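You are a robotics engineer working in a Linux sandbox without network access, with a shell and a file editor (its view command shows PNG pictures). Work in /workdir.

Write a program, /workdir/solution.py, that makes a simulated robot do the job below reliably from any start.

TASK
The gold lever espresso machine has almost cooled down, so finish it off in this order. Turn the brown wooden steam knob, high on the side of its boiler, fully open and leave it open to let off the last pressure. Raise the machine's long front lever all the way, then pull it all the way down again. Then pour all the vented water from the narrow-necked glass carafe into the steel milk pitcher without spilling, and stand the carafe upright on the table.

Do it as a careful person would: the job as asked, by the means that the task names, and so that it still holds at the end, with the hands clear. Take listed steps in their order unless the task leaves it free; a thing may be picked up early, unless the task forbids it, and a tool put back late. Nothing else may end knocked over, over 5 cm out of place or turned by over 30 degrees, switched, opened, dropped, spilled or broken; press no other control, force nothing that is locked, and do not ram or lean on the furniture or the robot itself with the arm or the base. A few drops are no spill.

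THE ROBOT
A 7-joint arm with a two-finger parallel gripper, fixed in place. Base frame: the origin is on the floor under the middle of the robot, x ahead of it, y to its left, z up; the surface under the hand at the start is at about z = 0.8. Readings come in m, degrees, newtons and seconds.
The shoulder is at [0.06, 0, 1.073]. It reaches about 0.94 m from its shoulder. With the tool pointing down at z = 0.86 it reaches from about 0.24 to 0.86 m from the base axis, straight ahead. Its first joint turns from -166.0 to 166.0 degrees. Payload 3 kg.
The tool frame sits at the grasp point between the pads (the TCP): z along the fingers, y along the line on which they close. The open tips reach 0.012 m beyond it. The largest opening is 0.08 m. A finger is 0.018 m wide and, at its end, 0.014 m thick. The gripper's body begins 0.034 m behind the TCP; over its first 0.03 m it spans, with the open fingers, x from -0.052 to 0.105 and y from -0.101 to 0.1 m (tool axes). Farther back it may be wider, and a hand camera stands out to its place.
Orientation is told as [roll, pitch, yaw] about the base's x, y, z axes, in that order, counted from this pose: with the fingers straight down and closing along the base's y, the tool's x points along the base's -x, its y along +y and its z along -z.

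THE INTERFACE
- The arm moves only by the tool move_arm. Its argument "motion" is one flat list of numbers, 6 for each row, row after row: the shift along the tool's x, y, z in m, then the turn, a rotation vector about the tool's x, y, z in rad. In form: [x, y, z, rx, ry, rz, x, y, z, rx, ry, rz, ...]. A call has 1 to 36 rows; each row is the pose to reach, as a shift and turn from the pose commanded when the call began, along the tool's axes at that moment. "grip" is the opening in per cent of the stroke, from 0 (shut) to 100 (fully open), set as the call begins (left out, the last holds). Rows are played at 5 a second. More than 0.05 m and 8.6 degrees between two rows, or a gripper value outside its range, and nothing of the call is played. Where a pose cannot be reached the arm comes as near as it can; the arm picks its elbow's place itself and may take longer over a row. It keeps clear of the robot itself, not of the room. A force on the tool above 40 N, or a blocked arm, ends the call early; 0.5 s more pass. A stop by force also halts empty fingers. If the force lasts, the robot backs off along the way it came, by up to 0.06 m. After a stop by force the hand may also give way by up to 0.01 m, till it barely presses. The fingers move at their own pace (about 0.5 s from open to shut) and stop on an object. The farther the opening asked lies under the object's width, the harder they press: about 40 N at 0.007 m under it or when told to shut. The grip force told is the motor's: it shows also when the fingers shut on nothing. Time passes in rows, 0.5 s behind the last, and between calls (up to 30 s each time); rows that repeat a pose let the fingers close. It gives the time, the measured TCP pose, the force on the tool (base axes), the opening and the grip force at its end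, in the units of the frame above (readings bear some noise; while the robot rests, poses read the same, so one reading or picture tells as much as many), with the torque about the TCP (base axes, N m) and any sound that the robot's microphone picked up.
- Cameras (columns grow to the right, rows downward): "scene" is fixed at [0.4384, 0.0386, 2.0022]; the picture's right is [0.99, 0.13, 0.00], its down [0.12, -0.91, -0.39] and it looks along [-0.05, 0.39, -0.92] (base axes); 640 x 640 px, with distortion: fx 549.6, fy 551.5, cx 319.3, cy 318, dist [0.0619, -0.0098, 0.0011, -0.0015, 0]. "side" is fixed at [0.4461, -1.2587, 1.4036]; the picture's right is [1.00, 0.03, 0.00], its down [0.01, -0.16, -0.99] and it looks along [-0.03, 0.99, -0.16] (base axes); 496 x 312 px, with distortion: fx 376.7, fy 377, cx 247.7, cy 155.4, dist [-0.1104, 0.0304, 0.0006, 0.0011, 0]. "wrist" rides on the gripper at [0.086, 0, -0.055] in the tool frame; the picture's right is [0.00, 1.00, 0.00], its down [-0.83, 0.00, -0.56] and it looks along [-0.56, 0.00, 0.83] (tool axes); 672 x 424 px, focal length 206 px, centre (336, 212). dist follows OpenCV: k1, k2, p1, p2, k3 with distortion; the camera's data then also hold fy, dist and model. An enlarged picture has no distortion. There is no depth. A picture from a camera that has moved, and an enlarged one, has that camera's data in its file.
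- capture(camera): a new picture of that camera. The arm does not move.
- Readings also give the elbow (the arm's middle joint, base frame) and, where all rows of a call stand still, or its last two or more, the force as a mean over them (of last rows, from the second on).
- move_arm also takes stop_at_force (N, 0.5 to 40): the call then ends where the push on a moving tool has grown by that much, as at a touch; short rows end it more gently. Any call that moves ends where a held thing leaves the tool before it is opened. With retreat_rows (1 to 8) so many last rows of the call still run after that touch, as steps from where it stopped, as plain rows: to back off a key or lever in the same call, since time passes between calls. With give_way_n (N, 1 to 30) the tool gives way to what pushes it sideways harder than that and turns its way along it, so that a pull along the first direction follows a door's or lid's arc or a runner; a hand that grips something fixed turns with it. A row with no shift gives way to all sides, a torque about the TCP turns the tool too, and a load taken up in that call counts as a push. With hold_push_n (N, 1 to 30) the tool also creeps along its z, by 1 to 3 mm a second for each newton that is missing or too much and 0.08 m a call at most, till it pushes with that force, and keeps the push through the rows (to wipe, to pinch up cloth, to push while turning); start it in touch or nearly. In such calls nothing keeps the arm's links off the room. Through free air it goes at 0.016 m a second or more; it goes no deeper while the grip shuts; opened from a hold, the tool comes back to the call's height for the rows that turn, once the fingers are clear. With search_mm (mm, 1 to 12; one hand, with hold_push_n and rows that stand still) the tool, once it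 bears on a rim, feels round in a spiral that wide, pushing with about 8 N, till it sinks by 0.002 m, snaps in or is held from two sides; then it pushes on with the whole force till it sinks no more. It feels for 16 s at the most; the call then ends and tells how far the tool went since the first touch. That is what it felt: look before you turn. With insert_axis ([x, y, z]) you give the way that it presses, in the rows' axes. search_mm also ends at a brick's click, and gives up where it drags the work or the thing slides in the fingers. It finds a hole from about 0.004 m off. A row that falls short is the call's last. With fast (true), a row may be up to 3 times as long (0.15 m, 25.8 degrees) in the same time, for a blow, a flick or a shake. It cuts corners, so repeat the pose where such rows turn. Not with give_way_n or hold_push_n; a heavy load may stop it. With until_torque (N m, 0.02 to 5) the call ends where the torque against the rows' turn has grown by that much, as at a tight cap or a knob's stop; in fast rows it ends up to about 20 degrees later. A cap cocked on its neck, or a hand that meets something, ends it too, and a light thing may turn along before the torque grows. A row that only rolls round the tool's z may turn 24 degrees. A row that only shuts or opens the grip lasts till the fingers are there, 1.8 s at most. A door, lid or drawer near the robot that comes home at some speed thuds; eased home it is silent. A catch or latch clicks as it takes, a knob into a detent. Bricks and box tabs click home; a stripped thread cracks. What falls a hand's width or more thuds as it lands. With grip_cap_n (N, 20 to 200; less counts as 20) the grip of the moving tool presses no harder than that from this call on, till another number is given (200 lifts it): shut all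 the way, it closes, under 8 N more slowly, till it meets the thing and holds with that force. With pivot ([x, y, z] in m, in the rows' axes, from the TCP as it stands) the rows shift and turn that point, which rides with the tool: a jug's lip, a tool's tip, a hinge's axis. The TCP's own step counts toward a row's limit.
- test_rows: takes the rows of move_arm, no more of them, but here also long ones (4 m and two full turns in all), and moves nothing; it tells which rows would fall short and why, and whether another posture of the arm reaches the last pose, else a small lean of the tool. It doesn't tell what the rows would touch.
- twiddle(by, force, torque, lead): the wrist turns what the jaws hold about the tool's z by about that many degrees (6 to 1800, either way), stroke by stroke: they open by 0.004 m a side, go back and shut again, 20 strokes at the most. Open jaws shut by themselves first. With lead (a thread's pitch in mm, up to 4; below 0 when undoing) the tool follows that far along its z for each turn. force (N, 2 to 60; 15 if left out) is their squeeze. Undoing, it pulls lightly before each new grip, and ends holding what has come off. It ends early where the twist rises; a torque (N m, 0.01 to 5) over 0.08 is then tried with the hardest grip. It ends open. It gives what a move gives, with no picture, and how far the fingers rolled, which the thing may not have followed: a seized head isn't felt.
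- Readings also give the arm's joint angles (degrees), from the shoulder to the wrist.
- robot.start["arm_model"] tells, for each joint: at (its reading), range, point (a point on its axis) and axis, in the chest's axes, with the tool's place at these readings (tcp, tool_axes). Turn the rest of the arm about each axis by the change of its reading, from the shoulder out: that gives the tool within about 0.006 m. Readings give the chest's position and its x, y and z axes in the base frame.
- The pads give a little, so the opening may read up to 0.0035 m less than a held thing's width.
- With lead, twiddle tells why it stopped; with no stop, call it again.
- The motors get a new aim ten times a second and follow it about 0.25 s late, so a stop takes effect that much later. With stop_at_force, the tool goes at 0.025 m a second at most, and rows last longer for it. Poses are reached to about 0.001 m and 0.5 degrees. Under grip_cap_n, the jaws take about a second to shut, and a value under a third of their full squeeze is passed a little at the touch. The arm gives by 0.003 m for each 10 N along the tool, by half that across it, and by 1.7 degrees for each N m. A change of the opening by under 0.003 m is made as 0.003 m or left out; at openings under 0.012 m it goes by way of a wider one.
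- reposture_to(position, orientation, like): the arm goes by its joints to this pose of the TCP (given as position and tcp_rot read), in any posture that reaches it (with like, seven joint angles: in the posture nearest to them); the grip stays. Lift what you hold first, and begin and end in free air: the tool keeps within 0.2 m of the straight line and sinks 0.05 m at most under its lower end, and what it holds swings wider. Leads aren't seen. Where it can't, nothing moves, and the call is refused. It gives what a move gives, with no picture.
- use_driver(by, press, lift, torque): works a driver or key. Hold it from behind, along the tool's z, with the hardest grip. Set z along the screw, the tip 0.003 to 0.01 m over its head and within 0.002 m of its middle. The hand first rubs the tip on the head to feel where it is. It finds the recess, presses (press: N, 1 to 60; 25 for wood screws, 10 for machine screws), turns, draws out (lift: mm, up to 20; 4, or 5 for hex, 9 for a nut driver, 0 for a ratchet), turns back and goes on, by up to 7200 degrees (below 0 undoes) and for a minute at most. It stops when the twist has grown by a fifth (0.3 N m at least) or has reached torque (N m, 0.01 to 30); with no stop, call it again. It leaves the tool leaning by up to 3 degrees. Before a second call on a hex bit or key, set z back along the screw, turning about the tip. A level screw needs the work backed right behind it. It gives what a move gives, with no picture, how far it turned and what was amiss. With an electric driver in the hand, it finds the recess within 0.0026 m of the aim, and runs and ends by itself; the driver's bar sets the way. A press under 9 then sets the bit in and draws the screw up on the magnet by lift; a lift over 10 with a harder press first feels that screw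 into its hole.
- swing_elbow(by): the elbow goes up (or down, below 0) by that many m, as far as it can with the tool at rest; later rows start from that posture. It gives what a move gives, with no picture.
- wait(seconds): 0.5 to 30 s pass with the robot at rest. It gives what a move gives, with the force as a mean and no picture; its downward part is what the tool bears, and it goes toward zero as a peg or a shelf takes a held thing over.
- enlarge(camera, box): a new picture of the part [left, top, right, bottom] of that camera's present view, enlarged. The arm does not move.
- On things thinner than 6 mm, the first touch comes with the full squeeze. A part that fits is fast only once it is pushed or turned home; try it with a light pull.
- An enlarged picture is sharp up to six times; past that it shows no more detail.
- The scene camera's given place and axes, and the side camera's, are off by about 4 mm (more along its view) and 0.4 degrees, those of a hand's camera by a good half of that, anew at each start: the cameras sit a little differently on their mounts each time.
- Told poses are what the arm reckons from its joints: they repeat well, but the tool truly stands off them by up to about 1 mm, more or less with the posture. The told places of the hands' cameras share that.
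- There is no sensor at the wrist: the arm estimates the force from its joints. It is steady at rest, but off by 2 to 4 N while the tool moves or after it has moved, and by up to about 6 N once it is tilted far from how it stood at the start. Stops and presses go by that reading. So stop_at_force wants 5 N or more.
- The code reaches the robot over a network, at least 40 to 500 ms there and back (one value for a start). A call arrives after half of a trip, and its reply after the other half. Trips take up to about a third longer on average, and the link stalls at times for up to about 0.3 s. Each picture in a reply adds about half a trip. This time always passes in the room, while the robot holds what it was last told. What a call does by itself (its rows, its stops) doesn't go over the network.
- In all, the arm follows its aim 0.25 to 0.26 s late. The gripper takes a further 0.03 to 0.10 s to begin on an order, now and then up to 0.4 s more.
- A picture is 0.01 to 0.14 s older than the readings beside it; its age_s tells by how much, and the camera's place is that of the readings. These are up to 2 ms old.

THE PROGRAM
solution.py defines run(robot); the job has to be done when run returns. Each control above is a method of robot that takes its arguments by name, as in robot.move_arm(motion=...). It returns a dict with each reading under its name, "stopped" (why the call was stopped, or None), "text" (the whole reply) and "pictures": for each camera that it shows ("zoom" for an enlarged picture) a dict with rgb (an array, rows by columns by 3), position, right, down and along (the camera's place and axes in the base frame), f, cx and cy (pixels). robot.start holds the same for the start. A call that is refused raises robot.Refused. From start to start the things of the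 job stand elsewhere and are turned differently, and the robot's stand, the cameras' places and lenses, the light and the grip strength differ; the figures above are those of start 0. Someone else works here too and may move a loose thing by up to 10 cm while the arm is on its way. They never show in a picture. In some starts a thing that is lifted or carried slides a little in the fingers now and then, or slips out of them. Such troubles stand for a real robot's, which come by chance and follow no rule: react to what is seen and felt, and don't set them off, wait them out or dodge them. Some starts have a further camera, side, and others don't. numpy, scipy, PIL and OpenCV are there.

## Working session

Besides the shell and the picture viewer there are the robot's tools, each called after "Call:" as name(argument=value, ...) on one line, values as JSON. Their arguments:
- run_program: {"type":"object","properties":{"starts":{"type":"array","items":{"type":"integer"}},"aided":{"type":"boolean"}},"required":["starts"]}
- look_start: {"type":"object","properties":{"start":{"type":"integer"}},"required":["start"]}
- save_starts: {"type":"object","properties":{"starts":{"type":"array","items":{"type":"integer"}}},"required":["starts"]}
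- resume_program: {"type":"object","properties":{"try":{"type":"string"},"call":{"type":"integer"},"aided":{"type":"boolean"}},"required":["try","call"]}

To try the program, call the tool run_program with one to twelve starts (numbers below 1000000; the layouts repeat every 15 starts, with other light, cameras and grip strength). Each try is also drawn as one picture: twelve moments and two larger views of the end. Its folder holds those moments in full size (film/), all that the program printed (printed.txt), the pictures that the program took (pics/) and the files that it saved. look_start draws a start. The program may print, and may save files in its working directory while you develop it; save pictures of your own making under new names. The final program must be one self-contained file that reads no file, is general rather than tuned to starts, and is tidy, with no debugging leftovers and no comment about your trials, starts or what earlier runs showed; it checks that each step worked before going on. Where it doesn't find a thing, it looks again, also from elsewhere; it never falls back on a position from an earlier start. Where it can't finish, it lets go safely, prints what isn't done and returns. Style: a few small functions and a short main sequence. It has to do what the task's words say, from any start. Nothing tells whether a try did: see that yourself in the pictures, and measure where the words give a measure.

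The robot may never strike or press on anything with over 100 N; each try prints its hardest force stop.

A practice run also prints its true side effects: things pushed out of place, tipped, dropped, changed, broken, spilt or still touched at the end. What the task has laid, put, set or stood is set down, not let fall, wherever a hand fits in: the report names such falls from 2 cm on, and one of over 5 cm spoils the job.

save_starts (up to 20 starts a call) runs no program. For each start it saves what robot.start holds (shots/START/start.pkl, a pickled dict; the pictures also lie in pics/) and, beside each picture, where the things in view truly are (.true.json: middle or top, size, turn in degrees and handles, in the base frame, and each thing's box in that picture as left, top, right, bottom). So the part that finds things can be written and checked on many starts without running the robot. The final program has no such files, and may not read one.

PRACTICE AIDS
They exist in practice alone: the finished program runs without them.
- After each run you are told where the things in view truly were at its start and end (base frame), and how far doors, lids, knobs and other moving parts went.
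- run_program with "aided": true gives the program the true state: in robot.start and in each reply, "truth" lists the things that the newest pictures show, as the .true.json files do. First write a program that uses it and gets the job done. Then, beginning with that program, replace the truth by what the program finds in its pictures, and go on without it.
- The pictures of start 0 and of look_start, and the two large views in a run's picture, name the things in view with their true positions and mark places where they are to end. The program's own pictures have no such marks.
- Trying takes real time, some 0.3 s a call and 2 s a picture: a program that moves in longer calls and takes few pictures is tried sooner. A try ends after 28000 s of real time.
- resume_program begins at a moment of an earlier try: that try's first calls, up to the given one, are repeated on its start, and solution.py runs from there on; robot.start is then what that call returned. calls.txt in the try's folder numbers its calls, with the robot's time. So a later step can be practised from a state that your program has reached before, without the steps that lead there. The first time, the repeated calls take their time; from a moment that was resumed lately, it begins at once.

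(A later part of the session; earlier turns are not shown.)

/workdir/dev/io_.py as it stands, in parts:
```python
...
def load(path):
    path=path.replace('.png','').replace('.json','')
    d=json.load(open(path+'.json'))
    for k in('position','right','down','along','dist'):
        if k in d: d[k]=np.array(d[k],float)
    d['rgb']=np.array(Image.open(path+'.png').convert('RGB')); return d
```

```bash
cd /workdir; ls; ls runs src dev; cat src/a_head.py src/b_arm.py
```

```text
dev
pics
runs
shots
solution.py
src
start0
dev:
a.png
aided.py
b.png
common.py
e1.py
e2.py
e3.py
e4.py
e5.py
e6.py
io_.py
kin.py
lib.py
m_scene_0.png
m_scene_12.png
m_scene_6.png
m_side_0.png
m_side_12.png
m_side_6.png
m_wrist_0.png
m_wrist_12.png
m_wrist_6.png
mont.py
rect.py
summ.py
t1.py
t2.py
t3.py
t4.py
t5.py
t6.py
t7.py
t8.py

runs:
002_start0
003_start6
004_start6
005_start0
006_start0
007_start0
008_start4

src:
a_head.py
b_arm.py
d_task.py
"""Vent the lever espresso machine, work its lever, and pour the carafe into the milk pitcher.

Poses are 4 x 4 matrices in the base frame; lengths are in m and angles in degrees.
"""
import cv2
import numpy as np
from scipy import ndimage
from scipy.spatial.transform import Rotation

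X, Y, Z = np.eye(3)
TOOL_DOWN = np.diag([-1.0, 1.0, -1.0])
CAMERA_PLACE, CAMERA_SIGHT = np.array([0.086, 0, -0.055]), np.array([-0.563, 0, 0.8265])

# The machine in its own frame: origin on the table under the boiler, lever along -x, knob along -y.
KNOB = np.array([0, -0.121, 0.228])
LEVER_PIVOT = np.array([-0.091, 0, 0.278])
LEVER_DROOP, LEVER_TRAVEL, LEVER_HOLD = 8, 62, 0.297
LEVER_BULK = ((-0.09, 0, 0.278), (-0.40, 0, 0.236), 0.018)
KNOB_BULK = [((0, -0.05, 0.228), (0, -0.115, 0.228), 0.024),        # valve and knob
             ((-0.01, -0.08, 0.21), (-0.067, -0.138, 0.191), 0.008),  # steam wand
             ((-0.067, -0.138, 0.191), (-0.083, -0.148, 0.118), 0.006)]
BODY_BULK = [((0, 0, 0.03), (0, 0, 0.255), 0.064),                  # boiler
             ((-0.12, 0, 0.16), (-0.12, 0, 0.25), 0.045),           # group head
             ((-0.12, 0, 0.15), (-0.218, 0.117, 0.142), 0.014),     # portafilter
             ((-0.008, 0.097, 0.2), (-0.008, 0.097, 0.305), 0.035),  # gauge
             ((0.05, 0, -0.06), (-0.2, 0, -0.06), 0.14)]            # base and drip tray

# The vessels: rim radius and rim height; the carafe is held by its neck.
CARAFE_RIM, CARAFE_TOP, NECK = 0.0355, 0.14, 0.114
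PITCHER_RIM, PITCHER_TOP, PITCHER_WITH_HANDLE = 0.0365, 0.095, 0.069
CLUTTER_TOP, CARRY_HEIGHT, LIP_GAP = 0.09, 0.15, 0.008
LOOK_TILT, FULL_TILT = 50, 125

# The robot's own column and post as capsules, and the hand as balls (x, y, z, radius) in the tool frame.
ROBOT_BULK = [((0.06, 0, 0.7), (0.06, 0, 1.09), 0.11), ((-0.16, 0.18, 0.7), (-0.16, 0.18, 1.6), 0.04)]
HAND = np.array(
    [(0, y, -0.055, 0.024) for y in np.linspace(-0.08, 0.08, 7)]
    + [(0, y, -0.088, 0.03) for y in (-0.07, 0, 0.075)]
    + [(0, s * y, z, 0.013) for s in (-1, 1) for y, z in ((0.036, 0.003), (0.046, -0.02))]
    + [(-0.038, 0, -0.063, 0.021), (0.092, 0, -0.066, 0.022), (0, -0.06, -0.128, 0.036)]
    + [(0, 0, z, 0.048) for z in (-0.14, -0.19, -0.24)])
CARAFE = np.array(
    [(0, 0, z, r) for z, r in ((0.04, 0.042), (0.06, 0.04), (0.085, 0.035), (0.11, 0.03))]
    + [(r * np.cos(a), r * np.sin(a), z, s) for a in np.arange(12) * np.pi / 6
       for r, z, s in ((0.033, 0.137, 0.004), (0.027, 0.011, 0.012))])


class Trouble(Exception):
    """A step could not be done."""


# ---------------------------------------------------------------- geometry

def unit(v):
    return np.asarray(v, float) / np.linalg.norm(v, axis=-1, keepdims=True)


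def pose(place=(0, 0, 0), axes=np.eye(3)):
    place, axes = np.asarray(place, float), np.asarray(axes, float)
    out = np.zeros(np.broadcast_shapes(place.shape[:-1], axes.shape[:-2]) + (4, 4))
    out[..., :3, :3], out[..., :3, 3], out[..., 3, 3] = axes, place, 1
    return out


def turn(axis, degrees):
    vectors = np.multiply.outer(np.radians(degrees), unit(axis))
    return pose(axes=Rotation.from_rotvec(vectors.reshape(-1, 3)).as_matrix().reshape(vectors.shape + (3,)))


def facing(z, x):
    """The orientation with this z axis and its x axis as near as can be to x."""
    y = unit(np.cross(z, x))
    return pose(axes=np.column_stack([np.cross(y, unit(z)), y, unit(z)]))


def carried(frames, points):
    """Points given in a frame (or in each of many frames), in the base frame."""
    points = np.asarray(points, float)
    if points.ndim == 1:
        return frames[..., :3, :3] @ points + frames[..., :3, 3]
    return points @ np.swapaxes(frames[..., :3, :3], -1, -2) + frames[..., None, :3, 3]


def line(start, end, step=0.04, angle=7.0):
    """Poses from just after start to end, at most step and angle apart."""
    shift = end[:3, 3] - start[:3, 3]
    spin = Rotation.from_matrix(end[:3, :3] @ start[:3, :3].T)
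    count = max(1, int(np.ceil(max(np.linalg.norm(shift) / step, np.degrees(spin.magnitude()) / angle))))
    parts = np.arange(1, count + 1)[:, None] / count
    axes = Rotation.from_rotvec(parts * spin.as_rotvec()).as_matrix() @ start[:3, :3]
    return list(pose(start[:3, 3] + parts * shift, axes))


def looking(eye, target, top):
    """The tool pose that puts the wrist camera at eye, aimed at target, with its picture's top toward top."""
    return pose(eye) @ facing(np.subtract(target, eye), top) @ facing(CAMERA_SIGHT, X).T @ pose(-CAMERA_PLACE)


def capsule_gap(points, start, end, radius):
    start, span = np.asarray(start), np.subtract(end, start)
    along = np.clip((points - start) @ span / (span @ span), 0, 1)
    return np.linalg.norm(points - start - along[..., None] * span, axis=-1) - radius


def column_gap(aside, above):
    """Distance from an upright column, for points that far outside its outline and over its top."""
    return np.hypot(np.maximum(aside, 0), np.maximum(above, 0)) + np.minimum(np.maximum(aside, above), 0)


# ---------------------------------------------------------------- the arm

class Arm:
    """The robot's controls in terms of poses, with a model of its joints."""

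    def __init__(self, robot):
        self.robot, self.reading = robot, robot.start
        self.aim = self.measured()
        model = robot.start["arm_model"]
        chest = pose(robot.start["chest position"], np.transpose(robot.start["chest axes"]))
        self.rest = np.radians(model["at"])
        self.low, self.high = np.radians(model["range"]).T
        self.points, self.axes = carried(chest, model["point"]), unit(model["axis"]) @ chest[:3, :3].T
        self.tool = chest @ pose(model["tcp"], Rotation.from_matrix(np.transpose(model["tool_axes"])).as_matrix())

    def measured(self):
        axes = Rotation.from_euler("xyz", self.reading["tcp_rot"], degrees=True).as_matrix()
        return pose(self.reading["position"], axes @ TOOL_DOWN)

    def joints(self):
        return np.radians(self.reading["joint angles"])

    def play(self, poses, **options):
        """Play poses as rows; returns why they were stopped, or None."""
        for first in range(0, len(poses), 36):
            rows = np.linalg.inv(self.aim) @ np.array(poses[first:first + 36])
            motion = np.hstack([rows[:, :3, 3], Rotation.from_matrix(rows[:, :3, :3]).as_rotvec()])
            self.reading = self.robot.move_arm(motion=motion.ravel().tolist(), **options)
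            if self.reading["stopped"]:
                self.aim = self.measured()
                return self.reading["stopped"]
            self.aim = self.aim @ rows[-1]
        return None

    def go(self, *waypoints, step=0.04, angle=7.0, **options):
        """Move through free air along straight lines."""
        if np.linalg.norm(self.aim[:3, 3] - self.reading["position"]) > 0.0015:
            self.aim = self.measured()
        poses = [self.aim]
        for waypoint in waypoints:
            poses += line(poses[-1], waypoint, step, angle)
        stopped = self.play(poses[1:], **options)
        if stopped or np.linalg.norm(self.aim[:3, 3] - self.reading["position"]) > 0.012:
            raise Trouble(f"the arm did not get where it was sent ({stopped or 'it fell short'})")

    def grip(self, opening, force=200):
        """Set the opening in per cent and return the width that the fingers come to."""
        self.play([self.aim] * 5, grip=opening, grip_cap_n=force)
        return self.reading["width"]

    def swing(self, goal):
        """Go to a posture along the straight line in joint space."""
        start = self.joints()
        count = int(np.ceil(np.abs(goal - start).max() / np.radians(60)))
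        for posture in np.linspace(start, goal, count + 1)[1:]:
            tool = self.forward(posture[None])[0][0]
            angles = Rotation.from_matrix(tool[:3, :3] @ TOOL_DOWN).as_euler("xyz", degrees=True)
            self.reading = self.robot.reposture_to(position=tool[:3, 3].tolist(), orientation=angles.tolist(),
                                                   like=np.degrees(posture).tolist())
            self.aim = self.measured()
            if self.reading["stopped"]:
                raise Trouble(f"the arm was stopped on its way ({self.reading['stopped']})")

    def picture(self, camera="wrist"):
        return self.robot.capture(camera=camera)["pictures"][camera]

    def forward(self, joints):
        """Tool poses, and the joints' points and axes, for many postures."""
        frame, points, axes = np.tile(np.eye(4), (len(joints), 1, 1)), [], []
        for point, axis, angles in zip(self.points, self.axes, np.degrees(joints - self.rest).T):
            points.append(carried(frame, point))
            axes.append(frame[:, :3, :3] @ axis)
            frame = frame @ (pose(point) @ turn(axis, angles) @ pose(-point))
        return frame @ self.tool, np.stack(points, 1), np.stack(axes, 1)

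    def inverse(self, joints, goals, rounds):
        """Postures that bring the tool toward goals with the least joint motion, and what is left over."""
        for _ in range(rounds):
            tool, points, axes = self.forward(joints)
            spin = Rotation.from_matrix(goals[..., :3, :3] @ tool[:, :3, :3].transpose(0, 2, 1)).as_rotvec()
            error = np.hstack([goals[..., :3, 3] - tool[:, :3, 3], 0.3 * spin])
            rates = np.concatenate([np.cross(axes, tool[:, None, :3, 3] - points), 0.3 * axes], 2)
            damped = rates.transpose(0, 2, 1) @ rates + 3e-4 * np.eye(6)
            step = (rates @ np.linalg.solve(damped, error[..., None]))[..., 0]
            step /= np.maximum(1, np.abs(step).max(1, keepdims=True) / 0.4)
            joints = np.clip(joints + step, self.low, self.high)
        return joints, np.linalg.norm(error, axis=1)

    def balls(self, joints, load):
        """Centres and radii of balls that cover the forearm, the hand and its load, for many postures."""
        tool, points, axes = self.forward(joints)
        wrist, forearm, side = points[:, 4], axes[:, 4], axes[:, 5]
        links = [points[:, 3], wrist - 0.26 * forearm, wrist - 0.13 * forearm + 0.06 * side, wrist, wrist + 0.075 * side]
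        hand = np.vstack([HAND, load])
        centres = np.concatenate([np.stack(links, 1), carried(tool, hand[:, :3])], 1)
        return centres, np.concatenate([[0.09, 0.065, 0.06, 0.055, 0.057], hand[:, 3]])


# ---------------------------------------------------------------- planning

NO_LOAD = np.zeros((0, 4))


class Room:
    """What the arm has to keep clear of."""

    def __init__(self, machine, bulk):
        self.table = machine[2, 3]
        self.capsules = ROBOT_BULK + [(carried(machine, a), carried(machine, b), r) for a, b, r in bulk]
        self.columns, self.clutter = [], None

    def cost(self, centres, radii):
        """For each posture, how much its balls crowd things."""
        height = centres[..., 2] - self.table
        gaps = [capsule_gap(centres, *capsule) for capsule in self.capsules]
        gap = (np.min(gaps, 0) - radii).min(-1)
        cost = shortfall(gap, 0.04) + np.where(gap < 0.003, 100, 0) + 100 * shortfall((height - radii).min(-1), 0.025)
        for place, radius, top in self.columns:
            aside = np.linalg.norm(centres[..., :2] - place[:2], axis=-1) - radius
            cost += 100 * shortfall((column_gap(aside, height - top) - radii).min(-1), 0.005)
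        if self.clutter is not None:
            cells = np.clip(np.round((centres[..., :2] + REACH) / CELL).astype(int), 0, len(self.clutter) - 1)
            aside = self.clutter[cells[..., 1], cells[..., 0]]
            cost += shortfall((column_gap(aside, height - CLUTTER_TOP) - radii).min(-1), 0.02)
        return cost


def shortfall(value, wanted):
    return np.maximum(0, 1 - value / wanted) ** 2


def posture_cost(arm, room, joints, load=NO_LOAD):
    margin = np.minimum(joints - arm.low, arm.high - joints).min(1)
    return room.cost(*arm.balls(joints, load)) + 5 * shortfall(margin, np.radians(15))


def rehearse(arm, room, joints, paths, load=NO_LOAD):
    """Follow many paths in the model, each from its posture; returns their costs and last postures."""
    joints = np.array(np.broadcast_to(joints, (len(paths), 7)))
    worst, effort = np.zeros(len(paths)), np.zeros(len(paths))
    for goals in np.swapaxes(paths, 0, 1):
        live = np.flatnonzero(worst < 50)
        if not len(live):
            break
        reached, error = arm.inverse(joints[live], goals[live], 4)
        effort[live] += 0.3 * ((reached - joints[live]) ** 2).sum(1)
        worst[live] = np.maximum(worst[live], posture_cost(arm, room, reached, load) + 100 * (error > 0.002))
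        joints[live] = reached
    return np.where(worst < 50, worst + effort, np.inf), joints


def entries(arm, room, paths, tries):
    """Ways to begin the paths: for each, the path's number, first posture, cost and last posture."""
    which = np.repeat(np.arange(len(paths)), tries)
    seeds = np.random.default_rng(0).uniform(arm.low, arm.high, (len(which), 7))
    seeds[::3] = arm.joints() + 0.4 * (seeds[::3] - arm.joints())
    seeds[::tries] = arm.joints()
    first, error = arm.inverse(seeds, paths[which, 0], 30)
    which, first = which[error < 0.001], first[error < 0.001]
    if not len(first):
        return which, first, np.zeros(0), first
    cost, last = rehearse(arm, room, first, paths[which])
    way = first - arm.joints()
    crowding = [room.cost(*arm.balls(arm.joints() + part * way, NO_LOAD)) for part in np.linspace(0.1, 1, 12)]
    cost += np.max(crowding, 0) + 0.1 * np.linalg.norm(way, axis=1)
    return which, first, np.where(cost < 50, cost, np.inf), last


def begin(arm, room, paths, tries=60):
    """Go to the start of the path that the arm can follow best, and return that path's number."""
    which, first, cost, _ = entries(arm, room, np.array(paths), tries)
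    if not np.isfinite(cost).any():
        raise Trouble("the arm finds no clear way there")
    arm.swing(first[cost.argmin()])
    return which[cost.argmin()]
```

```bash
cd /workdir; cat src/d_task.py dev/aided.py; cat dev/t8.py
```

```text
# ---------------------------------------------------------------- the knob

def knob_hold(knob, pitch):
    """The pose that pinches the knob's rim from above its front, camera outward, clear of the steam wand."""
    return knob @ pose(-0.004 * Y) @ turn(Y, pitch) @ turn(Z, 12) @ facing(X, -Y) @ pose(-0.006 * Z)


def steepest_pitch(arm, knob):
    """The steepest pitch at which the knob can be held without stretching the arm fully."""
    upper, lower = np.linalg.norm(arm.points[[1, 4]] - arm.points[3], axis=1)
    for pitch in range(60, 44, -1):
        shoulder = carried(np.linalg.inv(knob_hold(knob, pitch)), arm.points[1])
        wrist = carried(np.linalg.inv(arm.tool), arm.points[4])
        if np.hypot(shoulder[2] - wrist[2], np.hypot(*shoulder[:2]) - np.hypot(*wrist[:2])) < upper + lower - 0.007:
            return pitch
    return 44


def open_knob(arm, machine):
    knob = machine @ pose(KNOB)
    steep = steepest_pitch(arm, knob)
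    way = [knob_hold(knob, steep) @ pose(-back * Z) for back in (0.2, 0.15, 0.1, 0.05, 0)]
    begin(arm, Room(machine, BODY_BULK + [LEVER_BULK]), [way + [knob_hold(knob, steep - 11)]])
    arm.go(way[1], grip=63)
    machine = see_machine(arm, machine)
    knob = machine @ pose(KNOB)
    arm.go(knob_hold(knob, steep) @ pose(-0.045 * Z))
    knob, angle = see_knob(arm, knob)
    stroke = [knob_hold(knob, pitch) for pitch in np.linspace(steep, min(40, steep - 9), 8)]
    arm.go(stroke[0], step=0.005, stop_at_force=8)
    knob, angle = see_knob(arm, knob)
    turned, idle = 0, 0
    for _ in range(20):
        arm.play([stroke[0]] * 5 + stroke, grip=0, grip_cap_n=20)
        print(arm.reading["width"], arm.reading["finger_force"], arm.reading["ft_force"], arm.reading["moment"], arm.reading["stopped"])
        arm.play([arm.aim] * 2 + line(arm.aim, stroke[0], angle=4), grip=63)
        before, angle = angle, see_knob(arm, knob)[1]
        step = (angle - before + 20) % 60 - 20
        turned += step
        print("knob", turned)
        if step < 3:
            break
    arm.go(way[1], step=0.02)
    return machine


# ---------------------------------------------------------------- the lever

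def lever_hold(machine, angle):
    """The pose that holds the lever's handle when the lever is raised by angle."""
    handle = carried(machine @ pose(LEVER_PIVOT) @ turn(Y, angle - LEVER_DROOP), -LEVER_HOLD * X)
    pitch = 52 + 14 * angle / LEVER_TRAVEL
    return pose(handle, machine[:3, :3]) @ turn(Y, pitch) @ facing(X, -Z) @ pose(-0.0035 * Z)


def lever_angle(arm, machine):
    x, _, z = carried(np.linalg.inv(machine) @ arm.measured(), 0.0035 * Z) - LEVER_PIVOT
    return np.degrees(np.arctan2(z, -x)) + LEVER_DROOP


def move_lever(arm, machine, start, end):
    way = np.sign(end - start)
    arm.play([lever_hold(machine, a) for a in np.linspace(start, end - 3 * way, 24)])
    print("near", lever_angle(arm, machine), arm.reading["ft_force"], arm.reading["stopped"])
    stopped = arm.play([lever_hold(machine, end + a * way) for a in np.arange(-2.75, 3, 0.25)], stop_at_force=6)
    print("stop", lever_angle(arm, machine), arm.reading["ft_force"], stopped, arm.reading["truth"][1]["now"])
    return lever_angle(arm, machine)


def work_lever(arm, machine):
    way = [lever_hold(machine, 0) @ pose(-back * Z) for back in (0.16, 0.12, 0.08, 0.04)]
    arc = [lever_hold(machine, a) for a in np.linspace(0, LEVER_TRAVEL + 2, 9)]
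    arm.go(pose(0.08 * Z) @ arm.aim, grip=80)
    begin(arm, Room(machine, BODY_BULK + KNOB_BULK), [way + arc])
    arm.go(way[2])
    machine = see_lever(arm, machine)
    arm.go(lever_hold(machine, 0), step=0.015)
    print("handle", arm.grip(0, 40))
    top = move_lever(arm, machine, 0, LEVER_TRAVEL)
    arm.picture()
    move_lever(arm, machine, top, 0)
    arm.grip(80)
    arm.go(way[2], step=0.02)
    machine = see_lever(arm, machine)
    arm.go(way[0])
    return machine


# ---------------------------------------------------------------- the pour

NECK_HOLD = pose(NECK * Z) @ facing(X, Z) @ pose(-0.002 * Z)


def load_of(hold):
    return np.column_stack([carried(np.linalg.inv(hold), CARAFE[:, :3]), CARAFE[:, 3]])


def pour_shape(side, hold, tilts):
    """Tool poses that tip the carafe toward one side of the hand, its lip low over a pitcher at the origin."""
    balls = np.vstack([HAND, load_of(hold)])
    lip = pose((-0.008, 0, 0)) @ turn(Y, tilts) @ pose((-CARAFE_RIM, 0, -CARAFE_TOP)) @ turn(Z, -side) @ hold
    centres = carried(lip, balls[:, :3])
    aside = np.maximum(0, np.linalg.norm(centres[..., :2], axis=-1) - PITCHER_WITH_HANDLE)
    room = (balls[:, 3] + LIP_GAP) ** 2 - aside ** 2
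    needed = np.where(room > 0, np.sqrt(np.abs(room)) - centres[..., 2], 0).max(1)
    heights = np.maximum(np.maximum.accumulate(needed[::-1])[::-1], 0.018)
    heights = np.maximum(heights, np.interp(tilts, [0, LOOK_TILT, 80], [CARAFE_TOP + CARRY_HEIGHT - PITCHER_TOP, 0.11, 0]))
    return turn(Z, side) @ pose(np.outer(heights + PITCHER_TOP, Z)) @ lip, np.interp(90, tilts, heights)


def heading(tool):
    return np.degrees(np.arctan2(tool[..., 1, 2], tool[..., 0, 2]))


def glide(start, place, spin, count):
    """Level paths from start (poses) to place, turning about the vertical by spin."""
    parts = np.linspace(0, 1, count)
    places = start[..., None, :3, 3] + parts[:, None] * (place - start[..., :3, 3])[..., None, :]
    axes = turn(Z, np.multiply.outer(spin, parts))[..., :3, :3] @ start[..., None, :3, :3]
    return pose(places, axes)


def best_pour(arm, room, joints, starts, base_cost, pitcher, hold):
    """From several lifted poses, the cheapest carry and pour: its cost, start's number, spin and side."""
    load, spins = load_of(hold), np.arange(-180, 181, 15)
    start, spin = (a.ravel() for a in np.meshgrid(np.arange(len(starts)), spins, indexing="ij"))
    frames = pose(pitcher) @ turn(Z, heading(starts[start]) + spin)
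    above = frames @ pose(CARRY_HEIGHT * Z - 0.02 * X) @ hold
    cost, there = rehearse(arm, room, joints[start], glide(starts[start], above[:, :3, 3], spin, 14), load)
    cost += base_cost[start]
    good = np.argsort(cost)[:min(250, np.isfinite(cost).sum())]
    best = (np.inf, 0, 0, 0)
    for side in (-75, -60, -45, 45, 60, 75) if len(good) else ():
        shape, drop = pour_shape(side, hold, np.linspace(0, FULL_TILT, 11))
        total = cost[good] + 20 * drop + rehearse(arm, room, there[good], frames[good, None] @ shape, load)[0]
        best = min(best, (total.min(), start[good[total.argmin()]], spin[good[total.argmin()]], side))
    return best


def way_in(hold):
    """The poses by which the hand comes down behind the carafe and then moves in to the hold."""
    behind = hold @ pose(-0.075 * Z)
    return [pose(up * Z) @ behind for up in (0.3, 0.225, 0.15, 0.075, 0)] + [hold @ pose(-0.035 * Z), hold]


def plan_hold(arm, room, carafe, pitcher):
    holds = pose(carafe) @ turn(Z, np.arange(0, 360, 15)) @ NECK_HOLD
    which, first, cost, last = entries(arm, room, np.array([way_in(hold) for hold in holds]), 40)
    order = [i for i in np.argsort(cost) if np.isfinite(cost[i])]
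    keep = [i for n, i in enumerate(order)
            if not any(which[j] == which[i] and np.abs(last[j] - last[i]).max() < 0.7 for j in order[:n])][:50]
    if not keep:
        raise Trouble("the hand finds no clear way to the carafe")
    lifts = pose(np.outer(np.linspace(0.05, CARRY_HEIGHT, 3), Z)) @ holds[which[keep], None]
    lift_cost, lifted = rehearse(arm, room, last[keep], lifts)
    total, best, spin, side = best_pour(arm, room, lifted, lifts[:, -1], cost[keep] + lift_cost, pitcher, NECK_HOLD)
    print("plan", total, cost[keep[best]], heading(holds[which[keep[best]]]), spin, side, np.degrees(first[keep[best]]).round(), np.degrees(last[keep[best]]).round())
    if not np.isfinite(total):
        raise Trouble("the arm finds no way to pour into the pitcher")
    return heading(holds[which[keep[best]]]), first[keep[best]]


def take_carafe(arm, room, carafe, pitcher):
    yaw, posture = plan_hold(arm, room, carafe, pitcher)
    arm.swing(posture)
    for stage in (0, 2, 4, 6):
        arm.go(way_in(pose(carafe) @ turn(Z, yaw) @ NECK_HOLD)[stage], step=0.03 if stage < 6 else 0.01, grip=100)
        carafe = see_carafe(arm, carafe)
    print("neck", arm.grip(0, 40), np.degrees(arm.joints()).round())
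    return carafe


def pour(arm, room, pitcher):
    stand = arm.aim
    arm.go(pose(CARRY_HEIGHT * Z) @ stand, step=0.015)
    hold = see_hold(arm)
    lifted = arm.aim
    cost, _, spin, side = best_pour(arm, room, arm.joints()[None], lifted[None], np.zeros(1), pitcher, hold)
    print("pour", cost, spin, side)
    tilts = np.arange(FULL_TILT + 1)
    shape = turn(Z, heading(lifted) + spin) @ pour_shape(side, hold, tilts)[0]
    carry = glide(lifted, (pose(pitcher) @ shape[0])[:3, 3], spin, 14)
    arm.go(*carry[1:], step=0.025, angle=5)
    arm.go(*(pose(pitcher) @ shape[5:LOOK_TILT + 1:5]), angle=5.5)
    for _ in range(4):
        before, pitcher = pitcher, see_pitcher(arm, pitcher)
        if np.linalg.norm(pitcher - before) < 0.004:
            break
        arm.go(pose(pitcher) @ shape[LOOK_TILT], step=0.015)
    for a, b in ((LOOK_TILT + 1, 80), (80, 92), (92, 104), (104, 126)):
        arm.go(*(pose(pitcher) @ shape[a:b]))
        print("tilt", b, np.degrees(arm.joints()).round(), arm.reading["ft_force"], arm.reading["width"])
        arm.picture()
    arm.reading = arm.robot.wait(seconds=3)
    see_hold(arm)
    arm.go(*(pose(pitcher) @ shape[::-5]), angle=5.5)
    arm.go(*carry[::-1], step=0.03)
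    see_hold(arm)
    arm.go(pose(0.012 * Z) @ stand, step=0.02)
    print(arm.play(line(arm.aim, pose(-0.004 * Z) @ stand, 0.001), stop_at_force=6), arm.measured()[2, 3] - stand[2, 3])
    arm.grip(100)
    arm.go(*way_in(stand)[-2:1:-1], step=0.02)
    arm.picture()


def run(robot):
    arm = Arm(robot)
    machine = find_machine(arm)
    if not SKIP:
        machine = open_knob(arm, machine)
        machine = work_lever(arm, machine)
    room = Room(machine, BODY_BULK + KNOB_BULK + [LEVER_BULK])
    carafe, pitcher = survey(arm, room, machine)
    room.columns = [(pitcher, PITCHER_WITH_HANDLE, PITCHER_TOP)]
    take_carafe(arm, room, carafe, pitcher)
    pour(arm, room, pitcher)

import pickle, time
SKIP = False
REACH, CELL = 1.1, 0.005
KNOWN = {}
def note(r):
    for t in r.get("truth", []):
        KNOWN[t["name"]] = t
def shot(arm, cam, tag, at=None, size=None, base=None):
    if at is None:
        r = arm.robot.capture(camera=cam); pic = r["pictures"][cam]
    else:
        d = at - base["position"]; z = d @ base["along"]; h = 0.5 * size * base["f"] / z
        u = base["cx"] + base["f"] * (d @ base["right"]) / z; v = base["cy"] + base["f"] * (d @ base["down"]) / z
        H, W = base["rgb"].shape[:2]
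        box = [int(max(0, u - h)), int(max(0, v - h)), int(min(W, u + h)), int(min(H, v + h))]
        if box[2] - box[0] < 8 or box[3] - box[1] < 8: return None
        r = arm.robot.enlarge(camera=cam, box=box); pic = r["pictures"]["zoom"]
    note(r)
    LOG.append(dict(tag=tag, cam=cam, zoom=at is not None, pic=pic, tool=arm.measured(), truth=dict(KNOWN), width=arm.reading["width"]))
    return pic
LOG = []
def true_machine():
    k = KNOWN["steam knob"]; ey = -unit(k["axis"])
    return pose(np.array(k["centre"]) + 0.12 * ey - [0, 0, 0.228], np.column_stack([np.cross(ey, Z), ey, Z]))
def true_foot(name):
    return np.array(KNOWN[name]["centre"][:2] + [0.8])
def find_machine(arm):
    note(arm.robot.start); m = true_machine()
    shot(arm, "scene", "machine", carried(m, (-0.17, 0, 0.2)), 0.55, arm.robot.start["pictures"]["scene"])
    return m
def see_machine(arm, m):
    b = shot(arm, "wrist", "machine"); shot(arm, "wrist", "machine", carried(m, (-0.05, -0.03, 0.22)), 0.3, b); return true_machine()
def see_knob(arm, knob):
    shot(arm, "wrist", "knob", knob[:3, 3], 0.08, wrist_view(arm)); return knob, KNOWN["steam knob"]["now"]
def wrist_view(arm):
    c = arm.measured() @ pose(CAMERA_PLACE) @ facing(CAMERA_SIGHT, X)
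    return dict(arm.robot.start["pictures"]["wrist"], position=c[:3, 3], right=c[:3, 1], down=-c[:3, 0], along=c[:3, 2])
def see_lever(arm, m):
    shot(arm, "wrist", "lever"); return m
def survey(arm, room, machine):
    az = np.degrees(np.arctan2(machine[1, 3], machine[0, 3])) - 25
    f = turn(Z, az); eye = carried(f, (0.42, 0, room.table + 0.55))
    begin(arm, room, [[looking(eye, carried(f, (0.55, 0, room.table)), -f[:3, 0])]])
    arm.grip(100)
    b = shot(arm, "wrist", "survey"); s = shot(arm, "scene", "survey")
    c, p = true_foot("glass carafe"), true_foot("milk pitcher")
    shot(arm, "wrist", "survey", c + 0.1 * Z, 0.2, b); shot(arm, "wrist", "survey", p + 0.07 * Z, 0.2, b)
    room.clutter = clutter_map(s, room.table, c)
    return c, p
def clutter_map(pic, table, carafe):
    g = np.arange(-REACH, REACH, CELL); P = np.stack(np.meshgrid(g, g), -1)
    mask = np.zeros(P.shape[:2], bool)
    for t in [t for l in LOG for t in l["truth"].values()] + ALL:
        if "centre" in t and "size" in t and t["name"] != "glass carafe" and t["size"][2] > 0.03:
            mask |= np.linalg.norm(P - t["centre"][:2], axis=-1) < max(t["size"][:2]) / 2
    return ndimage.distance_transform_edt(~mask) * CELL
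ALL = []
def see_carafe(arm, c):
    shot(arm, "wrist", "carafe"); n = true_foot("glass carafe")
    if np.linalg.norm(n - c) > 0.003: print("CARAFE MOVED", c, n, arm.reading["position"])
    return n
def see_pitcher(arm, p):
    shot(arm, "wrist", "pitcher"); shot(arm, "scene", "pitcher"); n = true_foot("milk pitcher")
    if np.linalg.norm(n - p) > 0.003: print("PITCHER MOVED", p, n, arm.reading["position"])
    return n
def see_hold(arm):
    shot(arm, "wrist", "hold"); t = KNOWN["glass carafe"]
    print("held", (1000 * carried(np.linalg.inv(arm.measured()), t["centre"])).round(1), t["tilt"], arm.reading["width"])
    return NECK_HOLD
_run = run
def run(robot):
    try:
        _run(robot)
    finally:
        for l in LOG: l["pic"] = dict(l["pic"], rgb=cv2.imencode(".png", l["pic"]["rgb"])[1])
        pickle.dump(LOG, open("log.pkl", "wb"))
import sys,pickle,json,time
exec(open('solution.py').read())
class R: pass
for s in map(int,sys.argv[1:]):
    r=R(); r.start=pickle.load(open(f'shots/{s}/start.pkl','rb')); KNOWN.clear()
    note({'truth':json.load(open(f'shots/{s}/pics/000_scene.true.json'))['things']})
    arm=Arm(r); m=true_machine(); room=Room(m,BODY_BULK+KNOB_BULK+[LEVER_BULK]); c,p=true_foot('glass carafe'),true_foot('milk pitcher')
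    room.columns=[(p,PITCHER_WITH_HANDLE,PITCHER_TOP)]
    t=time.time(); print(s,steepest_pitch(arm,m@pose(KNOB)),end=' ')
    try: plan_hold(arm,room,c,p)
    except Trouble as e: print(e)
    print('   %.1fs'%(time.time()-t))
```

```bash
cd /workdir; cat src/a_head.py src/b_arm.py src/d_task.py dev/aided.py > solution.py; python3 -c "
import json
t=json.load(open('shots/0/pics/000_scene.true.json'))
for x in t['things']: print(x)
"
```

```text
{'name': 'steam knob', 'centre': [0.636, 0.707, 1.028], 'handles': [[0.637, 0.706, 1.028]], 'moves': 'turns', 'axis': [0.71, -0.71, 0.0], 'pivot': [0.622, 0.721, 1.028], 'now': 0.0, 'shut_open': [0.0, 120.0], 'box': [451, 206, 472, 226]}
{'name': 'brew lever', 'centre': [0.337, 0.578, 1.048], 'handles': [[0.295, 0.535, 1.04]], 'moves': 'turns', 'axis': [-0.71, 0.71, 0.0], 'pivot': [0.487, 0.728, 1.078], 'now': -0.0, 'shut_open': [0.0, 62.0], 'box': [263, 177, 401, 288]}
{'name': 'glass carafe', 'centre': [0.342, 0.166, 0.871], 'size': [0.083, 0.083, 0.141], 'yaw': -41.0, 'tilt': 0, 'foot_top_z': [0.8, 0.941], 'box': [263, 451, 307, 499]}
{'name': 'milk pitcher', 'centre': [0.593, 0.491, 0.847], 'size': [0.113, 0.077, 0.095], 'yaw': -101.0, 'tilt': 0, 'foot_top_z': [0.8, 0.895], 'box': [398, 315, 439, 372]}
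{'name': 'wooden table', 'top': [0.812, 0.176, 0.8], 'size': [1.76, 0.838], 'yaw': -45.0}
```

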